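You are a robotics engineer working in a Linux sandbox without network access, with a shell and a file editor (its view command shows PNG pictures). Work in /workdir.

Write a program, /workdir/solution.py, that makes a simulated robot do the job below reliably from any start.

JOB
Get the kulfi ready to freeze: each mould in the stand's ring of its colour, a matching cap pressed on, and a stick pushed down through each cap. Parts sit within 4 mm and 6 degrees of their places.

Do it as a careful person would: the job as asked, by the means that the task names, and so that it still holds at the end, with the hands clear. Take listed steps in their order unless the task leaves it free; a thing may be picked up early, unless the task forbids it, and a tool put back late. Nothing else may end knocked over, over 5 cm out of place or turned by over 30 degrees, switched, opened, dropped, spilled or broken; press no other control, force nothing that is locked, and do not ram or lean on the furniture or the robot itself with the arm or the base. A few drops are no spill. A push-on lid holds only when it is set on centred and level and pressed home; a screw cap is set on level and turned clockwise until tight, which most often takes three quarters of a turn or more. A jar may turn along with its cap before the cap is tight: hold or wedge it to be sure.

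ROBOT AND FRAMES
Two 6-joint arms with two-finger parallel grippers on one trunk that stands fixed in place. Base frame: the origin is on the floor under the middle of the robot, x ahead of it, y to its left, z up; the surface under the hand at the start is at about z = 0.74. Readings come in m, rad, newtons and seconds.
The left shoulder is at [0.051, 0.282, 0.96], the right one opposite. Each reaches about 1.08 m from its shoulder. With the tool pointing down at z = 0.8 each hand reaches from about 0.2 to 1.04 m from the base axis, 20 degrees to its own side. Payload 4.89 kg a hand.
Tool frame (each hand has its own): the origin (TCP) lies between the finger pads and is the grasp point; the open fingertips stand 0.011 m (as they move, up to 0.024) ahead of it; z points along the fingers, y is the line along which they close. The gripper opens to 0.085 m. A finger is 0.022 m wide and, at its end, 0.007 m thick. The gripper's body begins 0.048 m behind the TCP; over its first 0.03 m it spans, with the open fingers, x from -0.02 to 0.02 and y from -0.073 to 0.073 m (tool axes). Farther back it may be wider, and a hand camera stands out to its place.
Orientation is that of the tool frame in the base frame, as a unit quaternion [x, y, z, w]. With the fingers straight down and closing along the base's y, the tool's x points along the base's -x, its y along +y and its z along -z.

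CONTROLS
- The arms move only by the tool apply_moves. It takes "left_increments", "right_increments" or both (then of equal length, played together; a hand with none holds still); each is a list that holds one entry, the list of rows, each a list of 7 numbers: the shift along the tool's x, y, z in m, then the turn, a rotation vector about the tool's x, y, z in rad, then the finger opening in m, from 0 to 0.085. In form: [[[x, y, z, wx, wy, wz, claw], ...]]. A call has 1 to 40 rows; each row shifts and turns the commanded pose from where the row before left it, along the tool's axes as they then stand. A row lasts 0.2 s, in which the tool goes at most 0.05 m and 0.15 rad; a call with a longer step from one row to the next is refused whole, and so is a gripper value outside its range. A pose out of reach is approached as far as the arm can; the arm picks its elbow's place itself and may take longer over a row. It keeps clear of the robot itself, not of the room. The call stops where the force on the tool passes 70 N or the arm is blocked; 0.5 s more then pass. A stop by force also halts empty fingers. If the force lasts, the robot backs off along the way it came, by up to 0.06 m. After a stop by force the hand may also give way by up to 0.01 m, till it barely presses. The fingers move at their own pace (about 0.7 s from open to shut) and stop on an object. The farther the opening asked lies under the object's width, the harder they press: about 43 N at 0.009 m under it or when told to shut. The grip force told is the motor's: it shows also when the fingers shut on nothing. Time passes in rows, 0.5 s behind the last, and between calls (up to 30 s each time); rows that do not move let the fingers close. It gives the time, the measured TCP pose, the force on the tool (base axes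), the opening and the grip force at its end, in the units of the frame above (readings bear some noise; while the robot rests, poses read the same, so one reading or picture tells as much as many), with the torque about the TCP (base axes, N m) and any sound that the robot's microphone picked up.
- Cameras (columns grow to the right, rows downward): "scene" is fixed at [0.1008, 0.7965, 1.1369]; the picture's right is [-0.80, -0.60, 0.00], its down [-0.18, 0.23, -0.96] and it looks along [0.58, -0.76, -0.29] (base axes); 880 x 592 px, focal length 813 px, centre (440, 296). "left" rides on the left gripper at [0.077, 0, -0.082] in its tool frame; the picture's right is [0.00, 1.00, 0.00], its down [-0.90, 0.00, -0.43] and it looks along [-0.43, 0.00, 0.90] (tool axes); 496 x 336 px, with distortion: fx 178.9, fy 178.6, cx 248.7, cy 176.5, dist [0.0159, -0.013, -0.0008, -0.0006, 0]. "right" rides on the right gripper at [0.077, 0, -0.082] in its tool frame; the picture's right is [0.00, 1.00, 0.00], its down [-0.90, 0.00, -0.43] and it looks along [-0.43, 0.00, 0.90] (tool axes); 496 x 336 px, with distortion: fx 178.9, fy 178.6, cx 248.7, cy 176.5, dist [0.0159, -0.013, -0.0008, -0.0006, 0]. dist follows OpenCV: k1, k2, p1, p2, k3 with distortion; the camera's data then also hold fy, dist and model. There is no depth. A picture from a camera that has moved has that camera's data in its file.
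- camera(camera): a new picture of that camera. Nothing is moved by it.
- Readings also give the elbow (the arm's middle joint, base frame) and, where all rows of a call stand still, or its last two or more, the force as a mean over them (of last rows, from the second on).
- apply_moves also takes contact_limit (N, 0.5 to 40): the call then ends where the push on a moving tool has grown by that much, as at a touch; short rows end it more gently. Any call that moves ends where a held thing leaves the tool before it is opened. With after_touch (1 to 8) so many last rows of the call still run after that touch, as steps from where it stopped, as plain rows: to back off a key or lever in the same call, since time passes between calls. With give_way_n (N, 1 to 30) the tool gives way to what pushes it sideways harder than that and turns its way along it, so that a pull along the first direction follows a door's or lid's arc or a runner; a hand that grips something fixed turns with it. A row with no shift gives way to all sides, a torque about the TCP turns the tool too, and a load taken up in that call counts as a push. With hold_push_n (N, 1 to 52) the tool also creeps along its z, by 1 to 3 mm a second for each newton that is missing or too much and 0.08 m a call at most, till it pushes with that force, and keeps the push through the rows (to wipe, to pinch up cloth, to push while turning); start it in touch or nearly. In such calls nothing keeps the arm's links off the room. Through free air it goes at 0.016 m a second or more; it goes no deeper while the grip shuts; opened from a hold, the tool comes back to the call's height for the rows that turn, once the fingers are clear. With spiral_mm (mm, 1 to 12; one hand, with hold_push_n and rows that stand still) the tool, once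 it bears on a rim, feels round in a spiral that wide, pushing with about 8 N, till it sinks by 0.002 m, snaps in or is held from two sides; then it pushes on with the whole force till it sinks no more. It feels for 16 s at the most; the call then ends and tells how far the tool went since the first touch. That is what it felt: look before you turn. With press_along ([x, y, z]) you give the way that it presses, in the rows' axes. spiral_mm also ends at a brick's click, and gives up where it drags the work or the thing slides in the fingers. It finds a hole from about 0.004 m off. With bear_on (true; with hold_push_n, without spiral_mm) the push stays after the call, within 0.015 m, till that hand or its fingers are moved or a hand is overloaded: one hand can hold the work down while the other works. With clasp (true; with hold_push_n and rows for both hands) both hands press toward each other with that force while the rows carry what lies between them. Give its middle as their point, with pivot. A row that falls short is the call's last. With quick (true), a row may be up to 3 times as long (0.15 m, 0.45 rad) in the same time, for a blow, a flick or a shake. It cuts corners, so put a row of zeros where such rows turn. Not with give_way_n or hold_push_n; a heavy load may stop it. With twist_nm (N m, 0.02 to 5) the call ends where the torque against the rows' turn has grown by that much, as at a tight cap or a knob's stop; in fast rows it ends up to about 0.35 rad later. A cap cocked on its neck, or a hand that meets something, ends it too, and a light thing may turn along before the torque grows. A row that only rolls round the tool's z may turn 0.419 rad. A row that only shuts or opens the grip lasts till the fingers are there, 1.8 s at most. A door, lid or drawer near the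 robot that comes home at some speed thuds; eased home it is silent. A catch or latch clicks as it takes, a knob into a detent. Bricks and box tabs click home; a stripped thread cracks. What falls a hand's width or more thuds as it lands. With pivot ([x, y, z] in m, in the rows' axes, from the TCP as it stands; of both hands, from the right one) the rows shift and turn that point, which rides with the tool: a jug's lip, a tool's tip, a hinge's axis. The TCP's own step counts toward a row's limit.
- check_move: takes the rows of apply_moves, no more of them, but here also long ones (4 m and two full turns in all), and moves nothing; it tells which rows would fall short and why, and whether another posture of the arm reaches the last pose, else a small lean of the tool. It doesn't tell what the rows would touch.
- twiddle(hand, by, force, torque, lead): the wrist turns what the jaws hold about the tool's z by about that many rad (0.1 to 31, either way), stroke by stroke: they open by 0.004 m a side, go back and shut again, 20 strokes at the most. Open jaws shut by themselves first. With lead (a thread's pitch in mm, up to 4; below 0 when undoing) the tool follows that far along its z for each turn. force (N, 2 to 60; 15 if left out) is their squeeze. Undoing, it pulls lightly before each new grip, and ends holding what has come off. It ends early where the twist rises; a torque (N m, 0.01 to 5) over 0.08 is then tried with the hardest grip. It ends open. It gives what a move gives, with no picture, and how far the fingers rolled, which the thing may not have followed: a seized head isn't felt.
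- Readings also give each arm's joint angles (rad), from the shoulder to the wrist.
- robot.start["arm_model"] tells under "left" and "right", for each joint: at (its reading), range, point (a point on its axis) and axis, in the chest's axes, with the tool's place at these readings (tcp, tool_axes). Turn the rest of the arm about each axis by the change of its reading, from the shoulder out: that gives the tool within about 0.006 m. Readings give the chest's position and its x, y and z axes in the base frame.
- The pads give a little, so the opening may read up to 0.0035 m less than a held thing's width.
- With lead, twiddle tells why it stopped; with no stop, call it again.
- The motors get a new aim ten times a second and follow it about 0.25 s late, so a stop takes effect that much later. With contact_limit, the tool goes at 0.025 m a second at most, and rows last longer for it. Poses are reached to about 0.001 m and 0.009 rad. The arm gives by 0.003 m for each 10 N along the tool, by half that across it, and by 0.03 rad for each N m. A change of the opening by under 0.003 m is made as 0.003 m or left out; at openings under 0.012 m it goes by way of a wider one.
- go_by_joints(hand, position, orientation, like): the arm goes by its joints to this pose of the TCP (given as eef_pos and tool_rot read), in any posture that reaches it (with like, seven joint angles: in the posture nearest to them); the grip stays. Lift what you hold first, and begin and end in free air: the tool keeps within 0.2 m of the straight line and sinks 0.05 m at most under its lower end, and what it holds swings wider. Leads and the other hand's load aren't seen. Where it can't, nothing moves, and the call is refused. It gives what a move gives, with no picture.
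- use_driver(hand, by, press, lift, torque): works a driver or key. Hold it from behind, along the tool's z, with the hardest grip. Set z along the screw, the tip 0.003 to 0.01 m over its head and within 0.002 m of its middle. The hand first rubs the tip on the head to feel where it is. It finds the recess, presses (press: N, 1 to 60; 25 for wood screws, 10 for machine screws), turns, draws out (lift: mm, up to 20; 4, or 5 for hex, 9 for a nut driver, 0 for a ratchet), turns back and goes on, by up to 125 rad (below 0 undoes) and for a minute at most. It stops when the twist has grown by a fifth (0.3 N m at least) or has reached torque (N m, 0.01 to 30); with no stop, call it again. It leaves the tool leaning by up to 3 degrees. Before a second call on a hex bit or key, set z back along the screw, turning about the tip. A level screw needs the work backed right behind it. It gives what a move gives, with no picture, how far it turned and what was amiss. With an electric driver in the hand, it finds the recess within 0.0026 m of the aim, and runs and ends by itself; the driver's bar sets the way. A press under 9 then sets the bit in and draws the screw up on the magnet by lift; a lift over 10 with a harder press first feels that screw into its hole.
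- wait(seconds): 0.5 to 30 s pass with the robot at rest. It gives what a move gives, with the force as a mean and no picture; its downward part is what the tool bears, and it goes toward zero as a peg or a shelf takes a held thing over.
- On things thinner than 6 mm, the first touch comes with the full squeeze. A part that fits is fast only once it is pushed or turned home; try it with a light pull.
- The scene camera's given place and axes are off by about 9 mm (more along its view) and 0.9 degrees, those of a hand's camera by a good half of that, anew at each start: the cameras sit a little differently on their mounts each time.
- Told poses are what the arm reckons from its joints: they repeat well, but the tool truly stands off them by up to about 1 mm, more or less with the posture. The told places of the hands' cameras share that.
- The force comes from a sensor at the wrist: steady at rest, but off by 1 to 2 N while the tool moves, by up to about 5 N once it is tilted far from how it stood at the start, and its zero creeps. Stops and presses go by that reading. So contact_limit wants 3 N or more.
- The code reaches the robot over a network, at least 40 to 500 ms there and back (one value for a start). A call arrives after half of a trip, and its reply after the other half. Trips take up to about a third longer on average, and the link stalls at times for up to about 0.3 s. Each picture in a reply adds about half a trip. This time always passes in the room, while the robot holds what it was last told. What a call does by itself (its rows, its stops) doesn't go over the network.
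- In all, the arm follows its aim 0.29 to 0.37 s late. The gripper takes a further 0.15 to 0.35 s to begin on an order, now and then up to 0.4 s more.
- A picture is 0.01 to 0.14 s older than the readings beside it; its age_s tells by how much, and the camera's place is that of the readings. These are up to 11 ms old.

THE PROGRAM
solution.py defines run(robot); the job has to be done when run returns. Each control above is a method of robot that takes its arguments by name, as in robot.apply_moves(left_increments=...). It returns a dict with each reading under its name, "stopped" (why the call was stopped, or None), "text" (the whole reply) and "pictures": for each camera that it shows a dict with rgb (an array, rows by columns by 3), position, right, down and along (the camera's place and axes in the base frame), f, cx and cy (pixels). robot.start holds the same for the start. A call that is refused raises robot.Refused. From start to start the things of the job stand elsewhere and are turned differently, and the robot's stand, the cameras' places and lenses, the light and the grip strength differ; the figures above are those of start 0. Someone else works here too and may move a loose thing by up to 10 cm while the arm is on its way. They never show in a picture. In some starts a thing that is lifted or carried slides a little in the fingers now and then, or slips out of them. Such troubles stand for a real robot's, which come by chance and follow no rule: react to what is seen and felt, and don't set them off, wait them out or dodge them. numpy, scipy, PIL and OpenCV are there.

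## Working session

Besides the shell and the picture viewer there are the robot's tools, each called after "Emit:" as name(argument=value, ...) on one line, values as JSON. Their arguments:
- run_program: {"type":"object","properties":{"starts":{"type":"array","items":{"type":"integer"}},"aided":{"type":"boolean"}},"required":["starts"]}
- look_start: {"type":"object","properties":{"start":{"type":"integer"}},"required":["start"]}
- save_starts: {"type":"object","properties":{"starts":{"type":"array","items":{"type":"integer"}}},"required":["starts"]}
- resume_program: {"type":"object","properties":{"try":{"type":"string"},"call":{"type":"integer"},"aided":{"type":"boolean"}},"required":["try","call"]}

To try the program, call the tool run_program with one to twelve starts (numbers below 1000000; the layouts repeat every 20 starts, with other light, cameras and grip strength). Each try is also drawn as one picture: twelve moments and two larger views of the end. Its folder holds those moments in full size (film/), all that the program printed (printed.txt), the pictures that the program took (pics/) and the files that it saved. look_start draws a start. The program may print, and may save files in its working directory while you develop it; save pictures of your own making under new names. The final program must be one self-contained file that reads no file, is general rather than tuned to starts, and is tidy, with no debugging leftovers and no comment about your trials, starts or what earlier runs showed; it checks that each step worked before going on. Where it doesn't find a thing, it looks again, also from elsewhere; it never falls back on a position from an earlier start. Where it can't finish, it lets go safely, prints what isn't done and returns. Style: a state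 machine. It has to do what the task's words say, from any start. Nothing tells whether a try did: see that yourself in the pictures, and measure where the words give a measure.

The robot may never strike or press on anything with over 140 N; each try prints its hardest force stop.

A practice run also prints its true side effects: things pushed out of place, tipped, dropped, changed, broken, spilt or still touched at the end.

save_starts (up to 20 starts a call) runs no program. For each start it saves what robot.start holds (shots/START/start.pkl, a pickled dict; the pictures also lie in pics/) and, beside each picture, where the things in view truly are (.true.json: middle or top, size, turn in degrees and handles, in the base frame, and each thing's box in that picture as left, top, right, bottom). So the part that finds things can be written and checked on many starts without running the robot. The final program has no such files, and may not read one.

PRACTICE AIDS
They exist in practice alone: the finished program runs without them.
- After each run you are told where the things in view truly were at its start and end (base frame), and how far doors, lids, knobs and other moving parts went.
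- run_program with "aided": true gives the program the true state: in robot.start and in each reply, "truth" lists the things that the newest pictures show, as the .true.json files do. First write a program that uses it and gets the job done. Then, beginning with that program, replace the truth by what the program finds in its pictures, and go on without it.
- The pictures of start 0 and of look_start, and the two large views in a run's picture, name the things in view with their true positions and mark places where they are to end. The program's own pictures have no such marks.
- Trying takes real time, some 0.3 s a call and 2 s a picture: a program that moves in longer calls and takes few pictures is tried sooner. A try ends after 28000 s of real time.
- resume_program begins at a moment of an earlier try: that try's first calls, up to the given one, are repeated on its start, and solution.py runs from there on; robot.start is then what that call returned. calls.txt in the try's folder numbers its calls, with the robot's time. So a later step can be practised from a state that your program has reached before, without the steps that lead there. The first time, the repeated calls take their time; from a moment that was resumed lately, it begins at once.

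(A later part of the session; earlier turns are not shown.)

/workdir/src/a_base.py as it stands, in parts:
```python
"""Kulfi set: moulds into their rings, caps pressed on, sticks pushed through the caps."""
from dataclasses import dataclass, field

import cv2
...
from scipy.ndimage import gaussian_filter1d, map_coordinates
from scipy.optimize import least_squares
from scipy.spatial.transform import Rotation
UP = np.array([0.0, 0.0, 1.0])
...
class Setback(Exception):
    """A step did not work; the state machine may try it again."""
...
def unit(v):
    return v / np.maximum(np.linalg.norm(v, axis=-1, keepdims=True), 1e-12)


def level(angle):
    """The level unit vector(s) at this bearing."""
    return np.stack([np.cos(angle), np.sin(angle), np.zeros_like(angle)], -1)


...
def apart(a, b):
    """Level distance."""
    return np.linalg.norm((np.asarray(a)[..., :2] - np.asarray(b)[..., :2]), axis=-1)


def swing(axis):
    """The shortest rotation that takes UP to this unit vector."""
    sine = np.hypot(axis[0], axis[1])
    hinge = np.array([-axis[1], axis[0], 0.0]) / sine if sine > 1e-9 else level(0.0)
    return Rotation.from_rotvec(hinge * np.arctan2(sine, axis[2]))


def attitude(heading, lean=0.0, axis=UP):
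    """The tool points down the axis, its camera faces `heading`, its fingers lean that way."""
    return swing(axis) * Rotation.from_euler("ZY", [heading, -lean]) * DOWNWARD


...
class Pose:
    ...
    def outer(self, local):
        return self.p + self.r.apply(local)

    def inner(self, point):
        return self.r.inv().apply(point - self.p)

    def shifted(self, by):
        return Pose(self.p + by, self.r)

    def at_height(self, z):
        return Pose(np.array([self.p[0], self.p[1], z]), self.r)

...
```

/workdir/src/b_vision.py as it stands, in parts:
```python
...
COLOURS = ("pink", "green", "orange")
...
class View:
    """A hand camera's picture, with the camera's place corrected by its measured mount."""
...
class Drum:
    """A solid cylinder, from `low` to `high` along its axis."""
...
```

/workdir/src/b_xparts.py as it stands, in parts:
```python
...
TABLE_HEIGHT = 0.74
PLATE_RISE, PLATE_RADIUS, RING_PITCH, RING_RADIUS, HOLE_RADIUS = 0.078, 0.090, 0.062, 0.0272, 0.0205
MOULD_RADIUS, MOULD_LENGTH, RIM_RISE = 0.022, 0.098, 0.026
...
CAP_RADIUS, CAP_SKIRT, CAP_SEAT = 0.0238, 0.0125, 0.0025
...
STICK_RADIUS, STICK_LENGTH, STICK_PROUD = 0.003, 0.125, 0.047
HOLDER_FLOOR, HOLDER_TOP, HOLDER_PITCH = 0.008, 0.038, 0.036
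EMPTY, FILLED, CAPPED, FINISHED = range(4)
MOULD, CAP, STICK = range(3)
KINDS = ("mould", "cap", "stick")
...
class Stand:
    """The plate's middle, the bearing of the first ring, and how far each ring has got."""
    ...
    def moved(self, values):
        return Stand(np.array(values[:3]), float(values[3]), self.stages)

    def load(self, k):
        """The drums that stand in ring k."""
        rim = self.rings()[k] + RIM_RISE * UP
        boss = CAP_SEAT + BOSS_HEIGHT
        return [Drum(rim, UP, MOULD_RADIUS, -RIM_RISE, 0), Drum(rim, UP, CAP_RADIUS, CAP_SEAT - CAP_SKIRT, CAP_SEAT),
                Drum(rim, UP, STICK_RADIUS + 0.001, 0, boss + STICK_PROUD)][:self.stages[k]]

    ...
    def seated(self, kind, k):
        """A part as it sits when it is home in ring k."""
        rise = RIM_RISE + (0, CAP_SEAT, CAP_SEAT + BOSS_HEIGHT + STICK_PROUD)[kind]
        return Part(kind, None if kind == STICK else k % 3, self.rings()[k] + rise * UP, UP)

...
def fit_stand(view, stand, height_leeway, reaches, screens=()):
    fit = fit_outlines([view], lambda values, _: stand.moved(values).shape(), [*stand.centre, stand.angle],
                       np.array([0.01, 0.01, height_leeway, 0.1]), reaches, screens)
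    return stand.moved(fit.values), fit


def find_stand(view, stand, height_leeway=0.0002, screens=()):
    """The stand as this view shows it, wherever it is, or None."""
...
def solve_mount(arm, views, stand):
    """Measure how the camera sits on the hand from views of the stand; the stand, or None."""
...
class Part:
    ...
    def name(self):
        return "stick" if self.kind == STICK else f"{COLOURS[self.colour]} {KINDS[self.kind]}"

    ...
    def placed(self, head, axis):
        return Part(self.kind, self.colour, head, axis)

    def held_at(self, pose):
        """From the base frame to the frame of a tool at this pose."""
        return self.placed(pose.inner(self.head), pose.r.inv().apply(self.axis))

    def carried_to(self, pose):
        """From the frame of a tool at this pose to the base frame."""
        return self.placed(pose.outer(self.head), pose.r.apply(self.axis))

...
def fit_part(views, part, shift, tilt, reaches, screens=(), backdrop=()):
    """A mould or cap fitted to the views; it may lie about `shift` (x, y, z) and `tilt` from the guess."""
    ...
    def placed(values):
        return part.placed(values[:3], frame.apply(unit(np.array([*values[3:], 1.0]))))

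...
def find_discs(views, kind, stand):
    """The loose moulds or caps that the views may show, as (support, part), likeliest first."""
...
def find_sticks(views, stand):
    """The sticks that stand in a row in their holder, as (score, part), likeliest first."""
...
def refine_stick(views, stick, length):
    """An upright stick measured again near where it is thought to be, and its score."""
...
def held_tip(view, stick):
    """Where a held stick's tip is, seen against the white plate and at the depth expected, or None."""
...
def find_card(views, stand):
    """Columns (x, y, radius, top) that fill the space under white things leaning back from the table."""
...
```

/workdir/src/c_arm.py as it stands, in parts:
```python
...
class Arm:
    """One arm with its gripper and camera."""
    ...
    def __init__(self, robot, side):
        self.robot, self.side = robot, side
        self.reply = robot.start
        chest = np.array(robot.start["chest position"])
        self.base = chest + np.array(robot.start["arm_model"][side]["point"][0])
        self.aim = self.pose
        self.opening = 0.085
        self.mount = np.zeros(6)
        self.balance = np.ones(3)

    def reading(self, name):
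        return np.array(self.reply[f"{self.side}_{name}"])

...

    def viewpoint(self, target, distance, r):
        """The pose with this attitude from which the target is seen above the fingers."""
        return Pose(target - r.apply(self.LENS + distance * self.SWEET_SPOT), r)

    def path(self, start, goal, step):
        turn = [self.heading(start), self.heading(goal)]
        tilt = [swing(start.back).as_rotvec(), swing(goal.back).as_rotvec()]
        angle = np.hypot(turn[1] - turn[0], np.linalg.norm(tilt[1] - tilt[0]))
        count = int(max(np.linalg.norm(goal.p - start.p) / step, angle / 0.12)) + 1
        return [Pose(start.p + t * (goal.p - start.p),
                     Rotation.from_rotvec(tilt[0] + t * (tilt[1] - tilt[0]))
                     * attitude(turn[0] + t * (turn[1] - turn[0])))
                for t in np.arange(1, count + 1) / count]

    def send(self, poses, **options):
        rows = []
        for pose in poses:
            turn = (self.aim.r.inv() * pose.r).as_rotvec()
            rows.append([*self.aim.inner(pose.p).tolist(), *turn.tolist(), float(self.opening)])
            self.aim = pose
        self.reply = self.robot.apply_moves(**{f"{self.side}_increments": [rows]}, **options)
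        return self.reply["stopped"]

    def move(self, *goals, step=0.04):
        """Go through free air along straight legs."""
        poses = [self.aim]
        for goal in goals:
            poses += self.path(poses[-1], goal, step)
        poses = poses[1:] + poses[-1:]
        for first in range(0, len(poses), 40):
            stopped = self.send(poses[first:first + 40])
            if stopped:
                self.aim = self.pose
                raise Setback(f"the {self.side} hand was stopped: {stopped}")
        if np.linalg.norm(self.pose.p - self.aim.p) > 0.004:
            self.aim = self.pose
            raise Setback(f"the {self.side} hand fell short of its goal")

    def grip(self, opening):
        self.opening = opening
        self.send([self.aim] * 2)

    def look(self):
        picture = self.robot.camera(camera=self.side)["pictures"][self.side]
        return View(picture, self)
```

```bash
cd /workdir; python3 - <<'E'
p='src/c_arm.py'; s=open(p).read()
a=s.index("    def viewpoint("); b=s.index("    def path(")
s=s[:a]+'''    def within_reach(self, pose):
        """The pose, drawn toward the shoulder as far as it has to be."""
        inward = -0.01 * level(self.outward(pose.p))
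        return next((pose.shifted(k * inward) for k in range(40) if self.spare(pose.shifted(k * inward)) > 0.004), pose)

    def viewpoint(self, target, r, height, through=None):
        """The pose of this attitude and height that shows the target above the fingers, or behind a held point."""
        lens, ray = r.apply(self.LENS), r.apply(self.SWEET_SPOT if through is None else through - self.LENS)
        return Pose(target - lens + ray * (height + lens[2] - target[2]) / ray[2], r)

'''+s[b:]
a=s.index("    def send("); b=s.index("    def look(")
s=s[:a]+'''    def send(self, poses, **options):
        """One call that leads the tool through the poses; why it stopped, if it did."""
        rows, last = [], self.aim
        for pose in poses:
            turn = (last.r.inv() * pose.r).as_rotvec()
            rows.append([*last.inner(pose.p).tolist(), *turn.tolist(), float(self.opening)])
            last = pose
        self.reply = self.robot.apply_moves(**{f"{self.side}_increments": [rows]}, **options)
        self.aim = last
        self.snapped |= "snap" in str(self.reply.get("heard"))
        stopped = self.reply["stopped"]
        if stopped and "left the tool" in stopped:
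            self.aim = self.pose
            raise Setback(f"the part slipped out of the {self.side} hand")
        return stopped

    def move(self, *goals, step=0.04):
        """Go through free air along straight legs."""
        if self.spare(goals[-1]) < -0.01:
            raise Setback(f"a goal is out of the {self.side} hand's reach")
        for _ in range(3):
            poses = [self.aim]
            for goal in goals:
                poses += self.path(poses[-1], goal, step)
            poses = poses[1:] + poses[-1:]
            for first in range(0, len(poses), 40):
                stopped = self.send(poses[first:first + 40])
                if stopped:
                    self.aim = self.pose
                    raise Setback(f"the {self.side} hand was stopped: {stopped}")
            miss, twist = np.linalg.norm(self.pose.p - self.aim.p), (self.pose.r.inv() * self.aim.r).magnitude()
            if miss < 0.0015 and twist < 0.015:
                return
            self.aim, goals = Pose(self.pose.p, self.aim.r if twist < 0.015 else self.pose.r), goals[-1:]
        raise Setback(f"the {self.side} hand fell short of its goal")

    def travel(self, goal, height):
        """Go up to this height, across and down."""
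        legs = [self.aim.at_height(height)] * bool(self.aim.p[2] < height - 0.001)
        legs += [goal.at_height(height)] * bool(goal.p[2] < height - 0.001)
        self.move(*legs, goal, step=0.025 if self.holding else 0.04)

    def feel(self, goal, limit):
        """Go straight toward the goal until something pushes back; whether something did."""
        start, way = self.aim.p, goal.p - self.aim.p
        if not self.send(self.path(self.aim, goal, max(0.003, np.linalg.norm(way) / 38)), contact_limit=limit):
            return False
        self.aim = Pose(start + unit(way) * ((self.pose.p - start) @ unit(way)), goal.r)
        return True

    def spiral(self, width):
        """Feel round on a rim for the way in."""
        self.send([self.aim] * 3, hold_push_n=8, spiral_mm=width, press_along=self.aim.r.inv().apply(-UP).tolist())
        self.aim = self.pose

    def trimmed(self, goal, point):
        """The goal, shifted to make up for how far a held point now stands sideways of its aim."""
        return goal.shifted((self.aim.outer(point) - self.pose.outer(point)) * [1, 1, 0])

    def grip(self, opening):
        self.opening = opening
        self.send([self.aim] * 2)

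    @property
    def holding(self):
        return self.opening + 0.002 < self.reading("grip_width") < self.opening + 0.016

'''+s[b:]
s=s.replace("""        self.opening = 0.085
""","""        self.opening = 0.085
        self.snapped = False
""")
open(p,'w').write(s)
p='src/a_base.py'; s=open(p).read()
s=s.replace("from dataclasses import dataclass, field\n","from collections import Counter\nfrom dataclasses import dataclass, field\nfrom enum import Enum, auto\n").replace("import least_squares","import least_squares, linear_sum_assignment")
open(p,'w').write(s)
E
cat > src/d_job.py <<'E'


# ------------------------------------------------------------------ how to hold a part

OPEN_WIDTHS, SHUT_WIDTHS = (0.058, 0.028, 0.020), (0.038, 0.004, 0.0)
LEANS = ((0.0, 0.17, 0.35), (0.0,), (0.0, 0.2, 0.4, 0.6))
FINGERTIP, HEADROOM, IMPOSSIBLE = 0.024, 0.013, 1000.0


def pinch(part, heading, lean):
    """The tool's pose round a mould's collar, a cap's boss or a stick's upper end."""
    r = attitude(heading, lean, part.axis)
    below, ahead = ((0.010, 0.012), (-0.011 * np.tan(lean), FINGERTIP), (0.015, 0.005))[part.kind]
    return Pose(part.head - below * part.axis - ahead * r.apply(UP), r)


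def hand_spheres(opening):
    """Spheres (x, y, z, radius) in the tool frame that cover the gripper and its camera."""
    half = opening / 2
    tip = FINGERTIP - 7.2 * half ** 2
    finger = np.array([[0.006, half + 0.004, tip - 0.006, 0.006], [-0.006, half + 0.004, tip - 0.006, 0.006],
                       [0, half + 0.008, tip - 0.024, 0.012], [0, half + 0.014, tip - 0.044, 0.015],
                       [0, 0.036 + 0.45 * half, -0.056, 0.02]])
    body = [[0, 0, -0.075, 0.03], [0, 0, -0.115, 0.045], [0.05, 0, -0.11, 0.025], [0.082, 0, -0.095, 0.028]]
    return np.concatenate([finger, finger * [1, -1, 1, 1], body])


def crowding(pose, opening, columns):
    """A cost that grows as the hand comes near the columns (x, y, radius, top)."""
    spheres = hand_spheres(opening)
    centres = pose.outer(spheres[:, :3])[:, None]
    beside, above = apart(centres, columns) - columns[:, 2], centres[..., 2] - columns[:, 3]
    room = np.hypot(beside.clip(0), above.clip(0)).min(1) - spheres[:, 3]
    return IMPOSSIBLE if room.min() < 0.001 else float(((1 - room / 0.022).clip(0) ** 2).sum())


# ------------------------------------------------------------------ the job

class State(Enum):
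    LOCATE = auto()
    CALIBRATE = auto()
    SURVEY = auto()
    CHOOSE = auto()
    EXAMINE = auto()
    GRASP = auto()
    CARRY = auto()
    SEAT_MOULD = auto()
    PRESS_CAP = auto()
    PUSH_STICK = auto()
    CHECK = auto()
    SET_DOWN = auto()
    RECOVER = auto()
    INSPECT = auto()
    PARK = auto()
    DONE = auto()


@dataclass
class Errand:
    """One part on its way to a ring, or to a free spot from which it can be taken on."""
    arm: Arm
    part: Part
    ring: int
    lean: float
    spot: np.ndarray = None
    grasp: Pose = None
    held: Part = None
    goal: Pose = None
    tries: int = 0


class Job:
    TRIES_PER_ERRAND, SETBACKS_PER_STEP, SETBACKS_IN_ALL, SURVEYS_IN_VAIN = 5, 12, 40, 4

    def __init__(self, robot):
        self.robot = robot
        self.arms = [Arm(robot, "left"), Arm(robot, "right")]
        self.uncalibrated, self.out = list(self.arms), list(self.arms)
        self.stand = Stand(np.array([0.0, 0.0, TABLE_HEIGHT + PLATE_RISE]), 0.5)
        self.loose, self.fixtures = [], []
        self.errand, self.surveyed, self.surveys = None, None, 0
        self.setbacks, self.abandoned, self.doubts = Counter(), set(), []

    def run(self):
        state = State.LOCATE
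        while state is not State.DONE:
            try:
                state = getattr(self, state.name.lower())()
            except (Setback, self.robot.Refused) as trouble:
                print(f"{state.name.lower()}: {trouble}")
                state = self.after_setback(state)
        self.report()

    def after_setback(self, state):
        self.setbacks[(self.errand.part.kind, self.errand.ring) if self.errand else None] += 1
        excess = sum(self.setbacks.values()) - self.SETBACKS_IN_ALL
        if excess > 6:
            return State.DONE
        if excess > 0 and not any(arm.holding for arm in self.arms):
            return State.PARK
        return state if state in (State.INSPECT, State.PARK) else State.RECOVER

    def report(self):
        lacks = ("no mould", "no cap", "no stick")
        undone = [f"{COLOURS[k % 3]} ring {k + 1} has {lacks[stage]}"
                  for k, stage in enumerate(self.stand.stages) if stage != FINISHED] + self.doubts
        print("Not done: " + "; ".join(undone) if undone else "Done: six moulds seated, capped and given sticks.")

    # ---------------------------------------------------------- what is known of the scene

    @property
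    def kind(self):
        """The kind of part whose turn it is, or FINISHED."""
        return min((stage for k, stage in enumerate(self.stand.stages) if k not in self.abandoned), default=FINISHED)

    def waiting(self):
        return [k for k, stage in enumerate(self.stand.stages) if stage == self.kind and k not in self.abandoned]

    def columns(self, without=None):
        """Everything that the hand has to keep clear of, as upright columns (x, y, radius, top)."""
        drums = self.stand.screens() + [Drum(self.stand.centre, UP, 0.01, 0, 0.025)]
        drums += [drum for part in self.loose if part is not without for drum in part.drums()]
        return np.array([(*d.origin[:2], d.radius, d.origin[2] + d.high) for d in drums] + self.fixtures)

    def height(self, hang=0.035):
        """The TCP's height at which what hangs this far below it passes over all the parts."""
        tallest = HOLDER_FLOOR + STICK_LENGTH
        if FINISHED in self.stand.stages:
            tallest = self.stand.seated(STICK, 0).head[2] - self.stand.table
        return self.stand.table + tallest + HEADROOM + hang

    def carry_height(self, held, r):
        return self.height(max(0.035, -r.apply(held.foot)[2]))

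    def lookout(self, arm, r, held=None):
        """The pose from which the stand is measured; a held stick's tip lies before the plate's middle."""
        height = max(self.carry_height(held, r) if held else self.height(), self.stand.centre[2] + 0.12)
        return arm.viewpoint(self.stand.centre, r, height, held.foot if held and held.kind == STICK else None)

    def track_stand(self, view, screens=()):
        """Measure the stand again; whether it still stands where it stood."""
        found, fit = fit_stand(view, self.stand, 0.0002, (4, 3, 2), screens)
        if fit.support < 0.6 or fit.count < 100:
            found = find_stand(view, self.stand, screens=screens)
        if found is None:
            raise Setback("the stand is not to be seen")
        steady = apart(found.rings(), self.stand.rings()).max() < 0.006
        self.stand = found
        return steady

    def measure_seated(self, views, kind, k, screens=()):
        """The part of this kind in ring k as the views show it, or None."""
        nominal = self.stand.seated(kind, k)
        if kind == STICK:
            stick, score = refine_stick(views, nominal, STICK_PROUD - 0.005)
            return stick if score > 0.4 else None
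        others = [drum for j in range(6) if j != k for drum in self.stand.load(j)]
        backdrop = [Drum(self.stand.rings()[k], UP, RING_RADIUS + 0.001, -0.002, 0.001)]
        part, fit = fit_part(views, nominal, (0.002, 0.002, 0.0003), 0.02, (3, 2, 1.5), [*others, *screens], backdrop)
        return part if fit.support > 0.35 else None

    # ---------------------------------------------------------- choosing and moving

    def best_hold(self, arm, part, lean, columns, in_stand=False):
        """(cost, pose) of the best way for this arm to hold the part where it is."""
        options = []
        for turn in np.radians(np.arange(-150, 151, 15)):
            heading = arm.outward(part.head) + turn
            pose, upright = pinch(part, heading, lean), pinch(part.placed(part.head, UP), heading, lean)
            held = part.held_at(pose)
            visits = [pose, upright.at_height(self.carry_height(held, upright.r))]
            visits += [self.lookout(arm, pose.r, held)] if in_stand else []
            spare = min(arm.spare(visit) for visit in visits)
            if spare > 0:
                cost = crowding(pose, OPEN_WIDTHS[part.kind], columns) + max(0, 1 - spare / 0.04) ** 2
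                options.append((cost + 0.1 * turn ** 2 + lean, pose))
        return min(options, key=lambda option: option[0], default=(IMPOSSIBLE, None))

    def hold_in_ring(self, arm, kind, k, lean):
        return self.best_hold(arm, self.stand.seated(kind, k), lean, self.columns(), True)

    def free_spots(self):
        """Places on the bare table before the stand, with room for the hand."""
        columns = self.columns()
        spots = [self.stand.centre + [-back, side, -PLATE_RISE] for back in (0.17, 0.22, 0.27)
                 for side in (-0.1, -0.05, 0.0, -0.15)]
        return sorted(spots, key=lambda spot: -min((apart(spot, columns) - columns[:, 2]).min(), 0.1))

    def use(self, arm):
        """Make room for this arm by parking the other."""
        for other in [other for other in self.out if other is not arm]:
            home = Pose(np.array([0.40, np.sign(other.base[1]) * 0.52, self.stand.table + 0.3]), attitude(0.0))
            other.travel(home, self.height() + 0.02)
            self.out.remove(other)
        self.out = [arm] if arm else []
        return arm

    def look_from(self, arm, pose):
        self.use(arm).travel(arm.within_reach(pose), self.height())
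        return arm.look()

    def overview(self, arm, target):
        return self.look_from(arm, arm.viewpoint(target, attitude(0.0, 0.14), self.stand.table + 0.3))

    def let_go(self):
        """Open the fingers and lift the hand straight off the part."""
        arm = self.errand.arm
        arm.grip(OPEN_WIDTHS[self.errand.part.kind])
        arm.move(arm.aim.shifted(0.015 * UP), arm.aim.at_height(max(self.height(), arm.aim.p[2] + 0.03)), step=0.015)

    def approach(self, clearance):
        """Bring the held part straight above its place, and return the goal trimmed for the way down."""
        arm, held, goal = self.errand.arm, self.errand.held, self.errand.goal
        arm.travel(goal.shifted(clearance * UP), self.carry_height(held, goal.r))
        return arm.trimmed(goal, held.foot)

    def short_by(self):
        """How far the held part still is above its place."""
        return self.errand.arm.pose.p[2] - self.errand.goal.p[2]

    # ---------------------------------------------------------- the states

    def locate(self):
        for x, y in ((0.62, 0.2), (0.7, 0.45), (0.7, -0.05), (0.5, 0.3), (0.6, -0.3)):
            view = self.overview(self.arms[int(y < 0)], np.array([x, y, self.stand.table]))
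            found = find_stand(view, self.stand, 0.01 if self.uncalibrated else 0.0002)
            if found:
                self.stand = found.moved([*found.centre[:2], self.stand.centre[2], found.angle])
                return State.CALIBRATE if self.uncalibrated else State.CARRY if self.errand else State.SURVEY
        raise Setback("no stand found")

    def calibrate(self):
        arm, centre = self.uncalibrated[-1], self.stand.centre
        outward = arm.outward(centre)
        for base_lean in np.arange(0, 0.8, 0.1):
            poses = []
            for spin, lean, roll, rise in ((0, 0, 0, 0.125), (1.4, 0, 0, 0.125), (1.4, 0, 0.3, 0.125),
                                           (0, 0.45, 0, 0.11), (-1.4, 0, -0.3, 0.125), (-1.4, 0, 0, 0.125),
                                           (0, 0, 0, 0.185)):
                tilt = Rotation.from_rotvec(-(base_lean + lean) * level(outward + np.pi / 2))
                axis = (tilt * Rotation.from_rotvec(roll * level(outward))).apply(UP)
                poses.append(arm.viewpoint(centre, attitude(outward + spin, 0.0, axis), centre[2] + rise))
            if min(arm.spare(pose) for pose in poses) > 0.005:
                break
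        stand = solve_mount(arm, [self.look_from(arm, pose) for pose in poses], self.stand)
        if stand is None:
            raise Setback(f"the {arm.side} camera's views of the stand disagree")
        self.stand = stand
        self.uncalibrated.remove(arm)
        return State.CALIBRATE if self.uncalibrated else State.SURVEY

    def survey(self):
        self.surveys = self.surveys + 1 if self.surveyed == self.kind else 0
        self.surveyed = self.kind
        middle = self.stand.centre - PLATE_RISE * UP + 0.06 * min(self.surveys, 1) * level(2.1 * self.surveys)
        views = []
        for arm in sorted(self.arms, key=lambda arm: arm not in self.out):
            near, far = (0.06, 0.30) if arm.side == "left" else (-0.18, -0.40)
            for x, y in ((-0.03, near), (0.13, near), (0.13, far), (-0.03, far)):
                views.append(self.overview(arm, middle + [x, y, 0]))
                if (x, y) == (-0.03, near) and arm.side == "left":
                    self.track_stand(views[-1])
        self.loose = []
        for kind in range(self.kind, STICK):
            found = [part for _, part in find_discs(views, kind, self.stand)]
            for colour in range(3):
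                wanted = sum(stage <= kind for stage in self.stand.stages[colour::3])
                self.loose += [part for part in found if part.colour == colour][:wanted]
        sticks = [part for _, part in find_sticks(views, self.stand)]
        self.loose += sticks[:sum(stage <= STICK for stage in self.stand.stages)]
        self.fixtures = [(*stick.head[:2], 0.025, self.stand.table + HOLDER_TOP) for stick in sticks]
        self.fixtures += find_card(views, self.stand)
        return State.CHOOSE

    def choose(self):
        self.errand = None
        self.abandoned |= {k for k in self.waiting() if self.setbacks[self.kind, k] >= self.SETBACKS_PER_STEP}
        kind, rings = self.kind, self.waiting()
        if kind == FINISHED:
            return State.INSPECT
        if self.surveyed != kind:
            return State.SURVEY
        parts = [part for part in self.loose if part.kind == kind]
        costs, ways = np.full((len(rings), len(parts)), IMPOSSIBLE), {}
        for arm in self.arms:
            for lean in LEANS[kind]:
                takes = [self.best_hold(arm, part, lean, self.columns(part))[0] for part in parts]
                for i, k in enumerate(rings):
                    put = self.hold_in_ring(arm, kind, k, lean)[0] + 0.4 * (arm not in self.out)
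                    for j, part in enumerate(parts):
                        if part.colour in (None, k % 3) and takes[j] + put < costs[i, j]:
                            costs[i, j], ways[i, j] = takes[j] + put, Errand(arm, part, k, lean)
        pairs = [pair for pair in zip(*linear_sum_assignment(costs)) if pair in ways]
        if pairs:
            self.errand = ways[min(pairs, key=lambda pair: costs[pair] + self.setbacks[kind, rings[pair[0]]])]
            return State.EXAMINE
        self.errand = self.relay(parts, rings) if kind == CAP else None
        if self.errand:
            return State.EXAMINE
        if self.surveys < self.SURVEYS_IN_VAIN:
            return State.SURVEY
        self.abandoned |= set(rings)
        return State.CHOOSE

    def relay(self, caps, rings):
        """An errand that brings a cap to where the hand that reaches its ring can take it, or None."""
        spot = self.free_spots()[0]
        options = [(self.best_hold(arm, cap, lean, self.columns(cap))[0], Errand(arm, cap, k, lean, spot))
                   for k in rings for cap in caps if cap.colour == k % 3 and apart(cap.head, spot) > 0.12
                   for arm in self.arms for lean in (0.0, 0.15, 0.3)]
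        cost, errand = min(options, key=lambda option: option[0], default=(IMPOSSIBLE, None))
        return errand if cost < IMPOSSIBLE else None

    def measure_loose(self, views):
        """Measure the errand's part again and plan its grasp anew; whether it can be grasped."""
        errand, old = self.errand, self.errand.part
        if old.kind == STICK:
            part, score = refine_stick(views, old, 0.065)
            there = min(score, refine_stick(views[-1:], part, 0.065)[1]) > 0.45
        else:
            screens = self.stand.screens() + [d for other in self.loose if other is not old for d in other.drums()]
            part, fit = fit_part(views, old, (0.004, 0.004, 0.003), (0.03, 0.15)[old.kind], (5, 3, 2, 1.5), screens)
            last = fit_part(views[-1:], part, (0.0003,) * 3, 0.005, (1.5,), screens)[1]
            there = min(fit.support, last.support) > 0.4
        if not there:
            raise Setback(f"the {old.name} is not where it was seen")
        self.loose[self.loose.index(old)] = errand.part = part
        cost, errand.grasp = self.best_hold(errand.arm, part, errand.lean, self.columns(part))
        return cost < IMPOSSIBLE

    def examine(self):
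        errand, arm = self.errand, self.use(self.errand.arm)
        grasp = self.best_hold(arm, errand.part, errand.lean, self.columns(errand.part))[1]
        arm.opening = OPEN_WIDTHS[errand.part.kind]
        r = swing(errand.part.axis).inv() * grasp.r
        above = Pose(grasp.p, r).at_height(max(self.height(), errand.part.head[2] + 0.09))
        beside = max((above.shifted(r.apply([0.0, side, 0.0])) for side in (-0.08, 0.08)), key=arm.spare)
        views = [self.look_from(arm, beside), self.look_from(arm, above)]
        if not self.measure_loose(views):
            return State.CHOOSE
        grasp = errand.grasp
        hover = grasp.shifted(0.02 * errand.part.axis + 0.025 * UP)
        arm.move(hover.at_height(above.p[2]))
        if arm.feel(hover, 5):
            raise Setback(f"the hand met something on its way to the {errand.part.name}")
        if not self.measure_loose(views + [arm.look()]):
            return State.RECOVER
        errand.grasp = pinch(errand.part, arm.heading(Pose(grasp.p, swing(errand.part.axis).inv() * grasp.r)), errand.lean)
        return State.GRASP

    def grasp(self):
        errand, arm, part = self.errand, self.errand.arm, self.errand.part
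        arm.move(errand.grasp.shifted(0.03 * part.axis), step=0.02)
        goal = arm.trimmed(errand.grasp, np.zeros(3))
        touched = arm.feel(goal.shifted(-0.006 * part.axis) if part.kind == CAP else goal, 4)
        short = (arm.pose.p - goal.p) @ part.axis
        if touched != (part.kind == CAP) or abs(short) > 0.0045:
            raise Setback(f"the fingers did not come down round the {part.name} as expected")
        if part.kind == CAP:
            part = part.placed(part.head + short * part.axis, part.axis)
            arm.aim, touch = arm.aim, arm.aim
            arm.send([touch.shifted(0.0005 * part.axis)])
        held = part.held_at(arm.pose)
        arm.grip(SHUT_WIDTHS[part.kind])
        if not arm.holding:
            raise Setback(f"the fingers did not close on the {part.name}")
        errand.held, errand.grasp = held.placed(held.head * [1, 0, 1], unit(held.axis * [1, 0, 1])), arm.aim
        self.loose.remove(errand.part)
        arm.move(arm.aim.shifted(0.02 * part.axis), step=0.01)
        return State.CARRY if errand.spot is None else State.SET_DOWN

    def measure_held(self, view):
        """Measure how the part sits in the fingers."""
        errand = self.errand
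        part = errand.held.carried_to(view.tool)
        if part.kind == STICK:
            tip, pinched = held_tip(view, part), part.head - 0.015 * part.axis
            if tip is None:
                raise Setback("the held stick's tip is not to be seen")
            part = part.placed(tip + STICK_LENGTH * unit(pinched - tip), unit(pinched - tip))
        else:
            part, fit = fit_part([view], part, (0.003, 0.003, 0.001), 0.03, (6, 4, 2, 1.5))
            if fit.support < 0.3:
                raise Setback(f"the held {part.name} is not to be seen")
        errand.held = part.held_at(view.tool)
        return part

    def carry(self):
        errand, arm, kind = self.errand, self.use(self.errand.arm), self.errand.part.kind
        errand.tries += 1
        for _ in range(3):
            cost, hold = self.hold_in_ring(arm, kind, errand.ring, errand.lean)
            if cost >= IMPOSSIBLE:
                return State.SET_DOWN
            arm.travel(self.lookout(arm, hold.r, errand.held), self.carry_height(errand.held, hold.r))
            if not arm.holding:
                raise Setback(f"the {errand.part.name} is no longer in the hand")
            view = arm.look()
            if self.track_stand(view, errand.held.carried_to(view.tool).screens()):
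                break
        else:
            raise Setback("the stand does not keep its place")
        part, place = self.measure_held(view), self.stand.seated(kind, errand.ring).head
        if kind == STICK:
            cap = self.measure_seated([view], CAP, errand.ring, part.screens())
            place = np.array([*cap.head[:2], place[2]]) if cap else place
        r = swing(hold.r.apply(errand.held.axis)).inv() * hold.r
        errand.goal = Pose(place - r.apply(errand.held.head), r)
        return (State.SEAT_MOULD, State.PRESS_CAP, State.PUSH_STICK)[kind]

    def seat_mould(self):
        goal = self.approach(MOULD_LENGTH + 0.008)
        touched = self.errand.arm.feel(goal.shifted(-0.007 * UP), 5)
        if not touched or self.short_by() > 0.0045:
            raise Setback(f"the {self.errand.part.name} did not come to rest in its ring")
        self.let_go()
        return State.CHECK

    def press_cap(self):
        arm = self.errand.arm
        goal = self.approach(CAP_SKIRT + 0.006)
        arm.snapped = False
        touched = arm.feel(goal.shifted(-0.005 * UP), 4)
        if touched and self.short_by() > 0.006 and self.errand.tries > 2:
            arm.spiral(4)
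        if not touched or self.short_by() > 0.006:
            raise Setback(f"the {self.errand.part.name} did not go over its mould's rim")
        touch = arm.aim
        for depth in (0.008, 0.012, 0.016, 0.020, 0.023):
            if not arm.snapped:
                arm.send(arm.path(arm.aim, touch.shifted(-depth * UP), 0.002) + [touch.shifted(-depth * UP)] * 2)
        arm.send(arm.path(arm.aim, touch.shifted(-0.001 * UP), 0.004))
        if not arm.snapped:
            raise Setback(f"the {self.errand.part.name} did not snap home")
        self.let_go()
        return State.CHECK

    def push_stick(self):
        errand, arm, travel = self.errand, self.errand.arm, STICK_LENGTH - STICK_PROUD
        goal = self.approach(travel + 0.008)
        touched = arm.feel(goal.shifted(-0.01 * UP), 4)
        if touched and self.short_by() > travel - 0.012 and errand.tries > 1:
            arm.spiral(4)
            touched = arm.feel(arm.aim.at_height(goal.p[2] - 0.01), 4)
        if touched and 0.003 < self.short_by() < travel - 0.012:
            touched = arm.feel(arm.aim.at_height(goal.p[2] - 0.01), 10)
        if not touched or self.short_by() > 0.007:
            raise Setback("the stick did not go down through the cap")
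        self.let_go()
        return State.CHECK

    def check(self):
        errand, arm, kind, k = self.errand, self.errand.arm, self.errand.part.kind, self.errand.ring
        self.errand, self.surveys = None, 0
        self.stand.stages[k] += 1
        for r in (arm.aim.r, attitude(arm.outward(self.stand.centre), 0.3)):
            view = self.look_from(arm, self.lookout(arm, r))
            self.track_stand(view)
            if self.measure_seated([view], kind, k):
                return State.CHOOSE
        self.stand.stages[k] -= 1
        raise Setback(f"the {errand.part.name} is not seen in its place")

    def set_down(self):
        """Put a cap on a free spot, and anything else back where it came from."""
        errand, arm, held = self.errand, self.errand.arm, self.errand.held
        goal = errand.grasp
        if held.kind == CAP:
            spot = self.free_spots()[0] if errand.spot is None else errand.spot
            goal = self.best_hold(arm, held.placed(spot + CAP_SKIRT * UP, UP), errand.lean, self.columns())[1] or goal
        arm.travel(goal.at_height(self.carry_height(held, goal.r)), self.carry_height(held, goal.r))
        arm.feel(goal.shifted(-0.006 * UP), 4)
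        self.loose.append(held.carried_to(arm.pose))
        self.let_go()
        self.errand = None
        return State.CHOOSE

    def recover(self):
        errand = self.errand
        if errand and errand.held and errand.arm.holding:
            errand.arm.travel(errand.arm.aim.at_height(self.carry_height(errand.held, errand.arm.aim.r)), 0.0)
            return State.CARRY if errand.tries < self.TRIES_PER_ERRAND and errand.spot is None else State.SET_DOWN
        if errand:
            self.let_go()
        self.errand = None
        return State.LOCATE

    def inspect(self):
        arm = self.use(min(self.arms, key=lambda arm: apart(arm.base, self.stand.centre)))
        headings = arm.outward(self.stand.centre) + np.array([-0.7, 0.7])
        views = [self.look_from(arm, self.lookout(arm, attitude(heading, 0.45))) for heading in headings]
        self.track_stand(views[-1])
        self.doubts = [f"the {KINDS[kind]} in ring {k + 1} is not seen in its place"
                       for k, stage in enumerate(self.stand.stages) for kind in range(stage)[-2:]
                       if not (kind == MOULD and stage > FILLED or self.measure_seated(views, kind, k))]
        return State.PARK

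    def park(self):
        self.use(None)
        return State.DONE


def run(robot):
    Job(robot).run()
E
cat > harness.py <<'E'


# ---- development harness
import pickle as _pk, time as _tm, traceback as _tb
np.set_printoptions(precision=4, suppress=True, linewidth=200)
_LOG, _TXT, _J = [], [], []
def _n(*a): _TXT.append(' '.join(('%.4g' % x) if isinstance(x, float) else str(x) for x in a))
def _mm(v): return '[' + ' '.join('%.1f' % (1000 * x) for x in np.ravel(v)) + ']'
def _look(self):
    r = self.robot.camera(camera=self.side); pic = dict(r['pictures'][self.side]); v = View(pic, self)
    pic['rgb'] = cv2.imencode('.png', np.asarray(pic['rgb']))[1]; j = _J[0]; e = j.errand
    pt = lambda p: p and (p.kind, p.colour, p.head, p.axis)
    _LOG.append(dict(tag=_J[1], cam=self.side, pic=pic, truth=r.get('truth'), p=self.pose.p, q=self.pose.r.as_quat(), w=float(self.reading('grip_width')), t=self.reply['clock'],
        mount=self.mount, balance=self.balance, stand=(j.stand.centre, j.stand.angle, list(j.stand.stages)), part=e and pt(e.part), held=e and pt(e.held), ring=e and e.ring, loose=[pt(p) for p in j.loose]))
    _J[2] = r.get('truth') or []
    _n('  look', len(_LOG) - 1, self.side, self.pose.p); return v
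Arm.look = _look
def _err(p):
    T = [t for t in _J[2] if t['name'].endswith('kulfi ' + KINDS[p.kind])]
    if not T: return ''
    c = p.head - p.axis * (0.049, 0.0025, 0.0625)[p.kind]
    t = min(T, key=lambda t: np.linalg.norm(np.array(t['centre']) - c)); d = c - t['centre']
    return 'err ' + _mm(d) + ' ttilt %s' % t['tilt'] if np.linalg.norm(d) < 0.025 else ''
def _wrap(name, say, cls=None):
    f = getattr(cls, name) if cls else globals()[name]
    def g(*a, **k):
        r = f(*a, **k); s = say(r, *a)
        if s: _n('   ', name, *s)
        return r
    setattr(cls, name, g) if cls else globals().__setitem__(name, g)
_wrap('fit_part', lambda r, v, p, *a: _J[1] != 'survey' and (len(v), r[0].name, 'sup %.2f/%d' % (r[1].support, r[1].count), r[0].head, 'd', _mm(r[0].head - p.head), 'tilt %.1f' % np.degrees(r[0].tilt), _err(r[0])))
_wrap('fit_stand', lambda r, v, s, *a: _J[1] != 'calibrate' and ('sup %.2f/%d' % (r[1].support, r[1].count), r[0].centre, 'd', _mm(r[0].centre - s.centre), '%.1f' % np.degrees(r[0].angle - s.angle)))
_wrap('refine_stick', lambda r, v, s, *a: (len(v), '%.2f' % r[1], r[0].head, 'd', _mm(r[0].head - s.head), _err(r[0])))
_wrap('held_tip', lambda r, v, s: ('None',) if r is None else ('d', _mm(v.tool.r.inv().apply(r - s.foot))))
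_wrap('solve_mount', lambda r, a, *_: (a.side, r and r.centre, _mm(a.mount)))
_wrap('find_discs', lambda r, v, k, *a: (KINDS[k], *['%s%.2f' % (p.name[0], s) for s, p in r]))
_wrap('find_sticks', lambda r, *a: ('', *['%.2f' % s for s, p in r]))
_wrap('feel', lambda r, a, g, l: (r, a.pose.p, 'left', _mm(a.pose.p - g.p), 'F', a.reading('contact_force')), Arm)
_wrap('spiral', lambda r, a, w: (a.pose.p, a.reading('contact_force'), a.reply['text'][-300:].replace('\n', '|')), Arm)
_wrap('grip', lambda r, a, o: (o, float(a.reading('grip_width')), float(a.reading('finger_force'))), Arm)
_wrap('trimmed', lambda r, a, g, p: (_mm(r.p - g.p),), Arm)
_wrap('measure_held', lambda r, j, v: (_mm(j.errand.held.head), _mm(j.errand.held.foot), 'w', v.gap, _err(r)), Job)
_wrap('choose', lambda r, j: j.errand and (j.errand.arm.side, j.errand.part.name, 'ring', j.errand.ring, 'lean', j.errand.lean, j.errand.spot), Job)
_wrap('send', lambda r, a, p: (a.reply.get('heard') or (r and 'was asked' not in r) or np.linalg.norm(a.reading('contact_force')) > 12) and (a.reply.get('heard'), r, a.pose.p, a.reading('contact_force')), Arm)
def _state(name):
    f = getattr(Job, name)
    def g(self):
        _J[1] = name; _n(name.upper(), 't', max(a.reply['clock'] for a in self.arms), 'call', _C[0])
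        try: return f(self)
        except Exception as e: _n('!!', repr(e)); raise
    setattr(Job, name, g)
for _s in State:
    if _s is not State.DONE: _state(_s.name.lower())
_C = [0]
class _Rob:
    def __init__(s, r): s._r = r
    def __getattr__(s, n):
        x = getattr(s._r, n)
        if n in ('apply_moves', 'camera', 'wait', 'go_by_joints'): _C[0] += 1
        return x
def run(robot):
    j = Job(_Rob(robot)); _J[:] = [j, '', []]; t0 = _tm.time(); c0 = _tm.process_time()
    try: j.run()
    except Exception: print(_tb.format_exc()[-900:])
    _n('real', _tm.time() - t0, 'cpu', _tm.process_time() - c0)
    open('log.txt', 'w').write('\n'.join(_TXT) + '\n'); _pk.dump(_LOG, open('log.pkl', 'wb'))
E
cat > build.sh <<'E'
#!/bin/sh
# build.sh dev|final
cd /workdir
cat src/a_base.py src/b_vision.py src/b_xparts.py src/c_arm.py src/d_job.py > solution.py
[ "$1" = dev ] && cat harness.py >> solution.py
python3 -c "import ast;ast.parse(open('solution.py').read())" && wc -l solution.py
E
chmod +x build.sh; ./build.sh dev; df -h /workdir | tail -1; du -sh runs
```

```text
1323 solution.py
/dev/vda        252G  2.2G   79G   3% /
698M	runs
```

Emit:
run_program(starts=[0], aided=true)

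```text
start 0: the program ran to its end; ended at 1609 s after 921 calls; force stops 0; side effects: none; picture: runs/010_start0/film.png
truly, at the start (base frame, m): round kulfi stand middle [0.58, 0.134, 0.79], turned -89.0 degrees; green kulfi mould middle [0.542, 0.46, 0.795], turned -90.0 degrees; kulfi stick middle [0.69, -0.05, 0.81], turned -90.0 degrees; orange kulfi mould middle [0.627, 0.385, 0.795], turned -90.0 degrees; kulfi stick middle [0.69, -0.086, 0.81], turned -90.0 degrees; pink kulfi mould middle [0.542, 0.31, 0.795], turned -90.0 degrees; kulfi stick middle [0.69, -0.122, 0.81], turned -90.0 degrees; green kulfi mould middle [0.542, 0.385, 0.795], turned -90.0 degrees; kulfi stick middle [0.69, -0.158, 0.81], turned -90.0 degrees; orange kulfi mould middle [0.627, 0.31, 0.795], turned -90.0 degrees; kulfi stick middle [0.69, -0.194, 0.81], turned -90.0 degrees; pink kulfi mould middle [0.627, 0.46, 0.795], turned -90.0 degrees; kulfi stick middle [0.69, -0.23, 0.81], turned -90.0 degrees; green kulfi cap middle [0.514, -0.248, 0.758], turned 156.0 degrees; orange kulfi cap middle [0.589, -0.01, 0.756], turned 72.0 degrees; pink kulfi cap middle [0.527, -0.14, 0.758], turned 90.0 degrees
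truly, at the end (base frame, m): round kulfi stand middle [0.613, 0.12, 0.79], turned -85.0 degrees; green kulfi mould middle [0.618, 0.058, 0.795], turned -120.0 degrees; kulfi stick middle [0.744, -0.031, 0.743], turned 180.0 degrees; orange kulfi mould middle [0.67, 0.093, 0.795], turned -67.0 degrees; kulfi stick middle [0.73, -0.094, 0.743], turned 179.0 degrees; pink kulfi mould middle [0.666, 0.154, 0.795], turned -73.0 degrees; kulfi stick middle [0.689, -0.124, 0.811], turned -90.0 degrees; green kulfi mould middle [0.609, 0.182, 0.795], turned -1.0 degrees; kulfi stick middle [0.69, -0.158, 0.81], turned -90.0 degrees; orange kulfi mould middle [0.557, 0.144, 0.795], turned -69.0 degrees; kulfi stick middle [0.557, 0.145, 0.839], turned -58.0 degrees; pink kulfi mould middle [0.564, 0.085, 0.795], turned 173.0 degrees; kulfi stick middle [0.609, 0.182, 0.838], turned -119.0 degrees; green kulfi cap middle [0.609, 0.182, 0.844], turned -175.0 degrees; orange kulfi cap middle [0.67, 0.093, 0.844], turned 22.0 degrees; pink kulfi cap middle [0.527, -0.14, 0.758], turned 90.0 degrees
seat_mould: the part slipped out of the right hand
grasp: the part slipped out of the left hand
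press_cap: the orange cap did not go over its mould's rim
carry: the part slipped out of the right hand
push_stick: the stick did not go down through the cap
push_stick: the stick did not go down through the cap
push_stick: the stick did not go down through the cap
push_stick: the stick did not go down through the cap
push_stick: the stick did not go down through the cap
examine: the stick is not where it was seen
push_stick: the stick did not go down through the cap
push_stick: the stick did not go down through the cap
push_stick: the stick did not go down through the cap
push_stick: the stick did not go down through the cap
push_stick: the stick did not go down through the cap
examine: the stick is not where it was seen
examine: the stick is not where it was seen
examine: the stick is not where it was seen
examine: the stick is not where it was seen
examine: the stick is not where it was seen
Not done: pink ring 1 has no mould; pink ring 4 has no stick; green ring 5 has no stick; orange ring 6 has no stick
```

```bash
cd /workdir; tail -1 runs/010_start0/log.txt; head -90 runs/010_start0/log.txt | cut -c1-170
```

```text
real 2355 cpu 176.2
LOCATE t 0 call 0
  look 0 left [0.6015 0.2003 1.04  ]
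    fit_stand sup 0.88/360 [0.5775 0.1342 0.8213] d [0.5 -0.8 3.3] 2.5
CALIBRATE t 3.6 call 3
  look 1 right [0.6109 0.1694 0.9422]
  look 2 right [0.5497 0.1723 0.9428]
  look 3 right [0.5748 0.1485 0.9427]
  look 4 right [0.5817 0.1369 0.9283]
  look 5 right [0.593  0.1317 0.9431]
  look 6 right [0.6183 0.1076 0.9432]
  look 7 right [0.6052 0.1629 1.0034]
    solve_mount right [0.5796 0.1342 0.818 ] [3.8 2.1 5.0 -4.9 6.9 -2.0]
CALIBRATE t 29.8 call 18
  look 8 left [0.6218 0.1106 0.9426]
  look 9 left [0.6102 0.1716 0.9433]
  look 10 left [0.5925 0.1409 0.9432]
  look 11 left [0.584  0.1322 0.928 ]
  look 12 left [0.5815 0.119  0.9429]
  look 13 left [0.5645 0.0884 0.9426]
  look 14 left [0.6147 0.1147 1.0024]
    solve_mount left [0.5795 0.1346 0.8178] [0.3 0.2 3.7 2.9 5.4 -9.3]
SURVEY t 58.2 call 33
  look 15 left [0.5311 0.1947 1.0393]
    fit_stand sup 0.85/347 [0.5794 0.1353 0.8178] d [-0.1 0.7 0.0] -0.0
  look 16 left [0.691  0.1944 1.0388]
  look 17 left [0.6916 0.4348 1.0394]
  look 18 left [0.5316 0.4346 1.0395]
  look 19 right [ 0.5317 -0.0448  1.0408]
  look 20 right [ 0.6912 -0.0447  1.0395]
  look 21 right [ 0.6909 -0.2656  1.0394]
  look 22 right [ 0.5305 -0.2656  1.0389]
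    find_discs mould g0.66 p0.65 p0.65 g0.64 o0.55 o0.55
    find_discs cap g0.68 g0.68 p0.68 o0.62 p0.61 o0.57
    find_sticks  0.58 0.52 0.48 0.44
CHOOSE t 81.9 call 51
    choose right pink mould ring 0 lean 0.17 None
EXAMINE t 81.9 call 51
  look 23 right [0.6078 0.2658 0.932 ]
  look 24 right [0.541  0.31   0.9321]
    fit_part 2 pink mould sup 0.80/145 [0.5424 0.311  0.8421] d [0.8 0.0 0.1] tilt 1.2 err [0.2 -0.0 -1.9] ttilt 0
    fit_part 1 pink mould sup 0.84/75 [0.5423 0.311  0.8421] d [-0.0 0.0 0.0] tilt 1.2 err [0.2 -0.0 -1.8] ttilt 0
    feel False [0.5423 0.3105 0.8901] left [1.0 0.8 1.1] F [-0.3  0.   0.5]
  look 25 right [0.5423 0.3105 0.8901]
    fit_part 3 pink mould sup 0.79/215 [0.5424 0.3115 0.8421] d [0.0 0.5 -0.1] tilt 2.7 err [0.3 -0.9 -1.9] ttilt 0
    fit_part 1 pink mould sup 0.70/71 [0.5424 0.3114 0.8421] d [0.0 -0.0 -0.0] tilt 2.8 err [0.4 -0.9 -1.9] ttilt 0
GRASP t 103.9 call 58
    trimmed [0.7 -0.3 0.0]
    feel False [0.5418 0.3093 0.8439] left [-0.2 -0.2 -0.1] F [ 0.6 -0.4  0.2]
    grip 0.038 0.0432 18.4
CARRY t 112.7 call 63
  look 26 right [0.5886 0.1449 0.9851]
    fit_stand sup 0.90/314 [0.5796 0.1343 0.8179] d [0.2 -1.0 0.1] -0.2
    fit_part 1 pink mould sup 0.74/38 [0.5905 0.1474 0.9839] d [0.4 1.0 0.6] tilt 0.5 err [0.7 0.1 -1.1] ttilt 2
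    measure_held [-2.9 0.4 1.7] [13.8 0.0 98.2] w 0.0432 err [0.7 0.1 -1.1] ttilt 2
SEAT_MOULD t 116 call 65
    trimmed [0.8 -0.2 0.0]
!! Setback('the part slipped out of the right hand')
RECOVER t 125.1 call 68
    grip 0.058 0.058 0.1
LOCATE t 128.6 call 70
  look 27 left [0.6015 0.1989 1.0403]
    fit_stand sup 0.83/360 [0.5797 0.1345 0.8179] d [-0.3 -0.5 -0.0] -0.0
SURVEY t 136.4 call 73
  look 28 left [0.5013 0.2454 1.0398]
    fit_stand sup 0.84/339 [0.5795 0.135  0.8179] d [-0.2 0.5 -0.0] -0.1
  look 29 left [0.6611 0.2451 1.0404]
  look 30 left [0.6613 0.486  1.0401]
  look 31 left [0.5018 0.4858 1.0401]
  look 32 right [0.5012 0.0064 1.0403]
  look 33 right [0.6613 0.0058 1.0394]
  look 34 right [ 0.6608 -0.2142  1.0397]
  look 35 right [ 0.501  -0.214   1.0397]
    find_discs mould g0.72 g0.69 p0.69 o0.55 o0.51
    find_discs cap p0.72 g0.71 g0.70 o0.67 p0.61 o0.52
    find_sticks  0.67 0.63 0.56 0.47 0.46
CHOOSE t 157.3 call 90
    choose left orange mould ring 2 lean 0 None
EXAMINE t 157.3 call 90
  look 36 left [0.6798 0.3709 0.9312]
  look 37 left [0.6278 0.3105 0.9315]
    fit_part 2 orange mould sup 0.85/156 [0.6275 0.3104 0.8402] d [0.4 -1.3 -0.8] tilt 1.6 err [-0.4 -1.0 -3.7] ttilt 0
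    fit_part 1 orange mould sup 0.88/84 [0.6275 0.3104 0.8402] d [-0.0 0.1 -0.0] tilt 1.6 err [-0.4 -0.9 -3.8] ttilt 0
    feel False [0.6275 0.3101 0.888 ] left [0.0 -0.9 0.8] F [ 0.4  0.2 -0.2]
  look 38 left [0.6275 0.3101 0.888 ]
    fit_part 3 orange mould sup 0.87/233 [0.6275 0.3107 0.8407] d [0.0 0.3 0.4] tilt 2.5 err [-0.3 -1.5 -3.3] ttilt 0
    fit_part 1 orange mould sup 0.89/76 [0.6276 0.3106 0.8407] d [0.1 -0.1 0.1] tilt 2.5 err [-0.1 -1.5 -3.2] ttilt 0
GRASP t 177.1 call 98
    trimmed [-0.3 0.2 0.0]
    feel False [0.6281 0.311  0.843 ] left [0.9 0.0 0.3] F [ 0.1  0.4 -0.3]
    grip 0.038 0.0428 16.6
```

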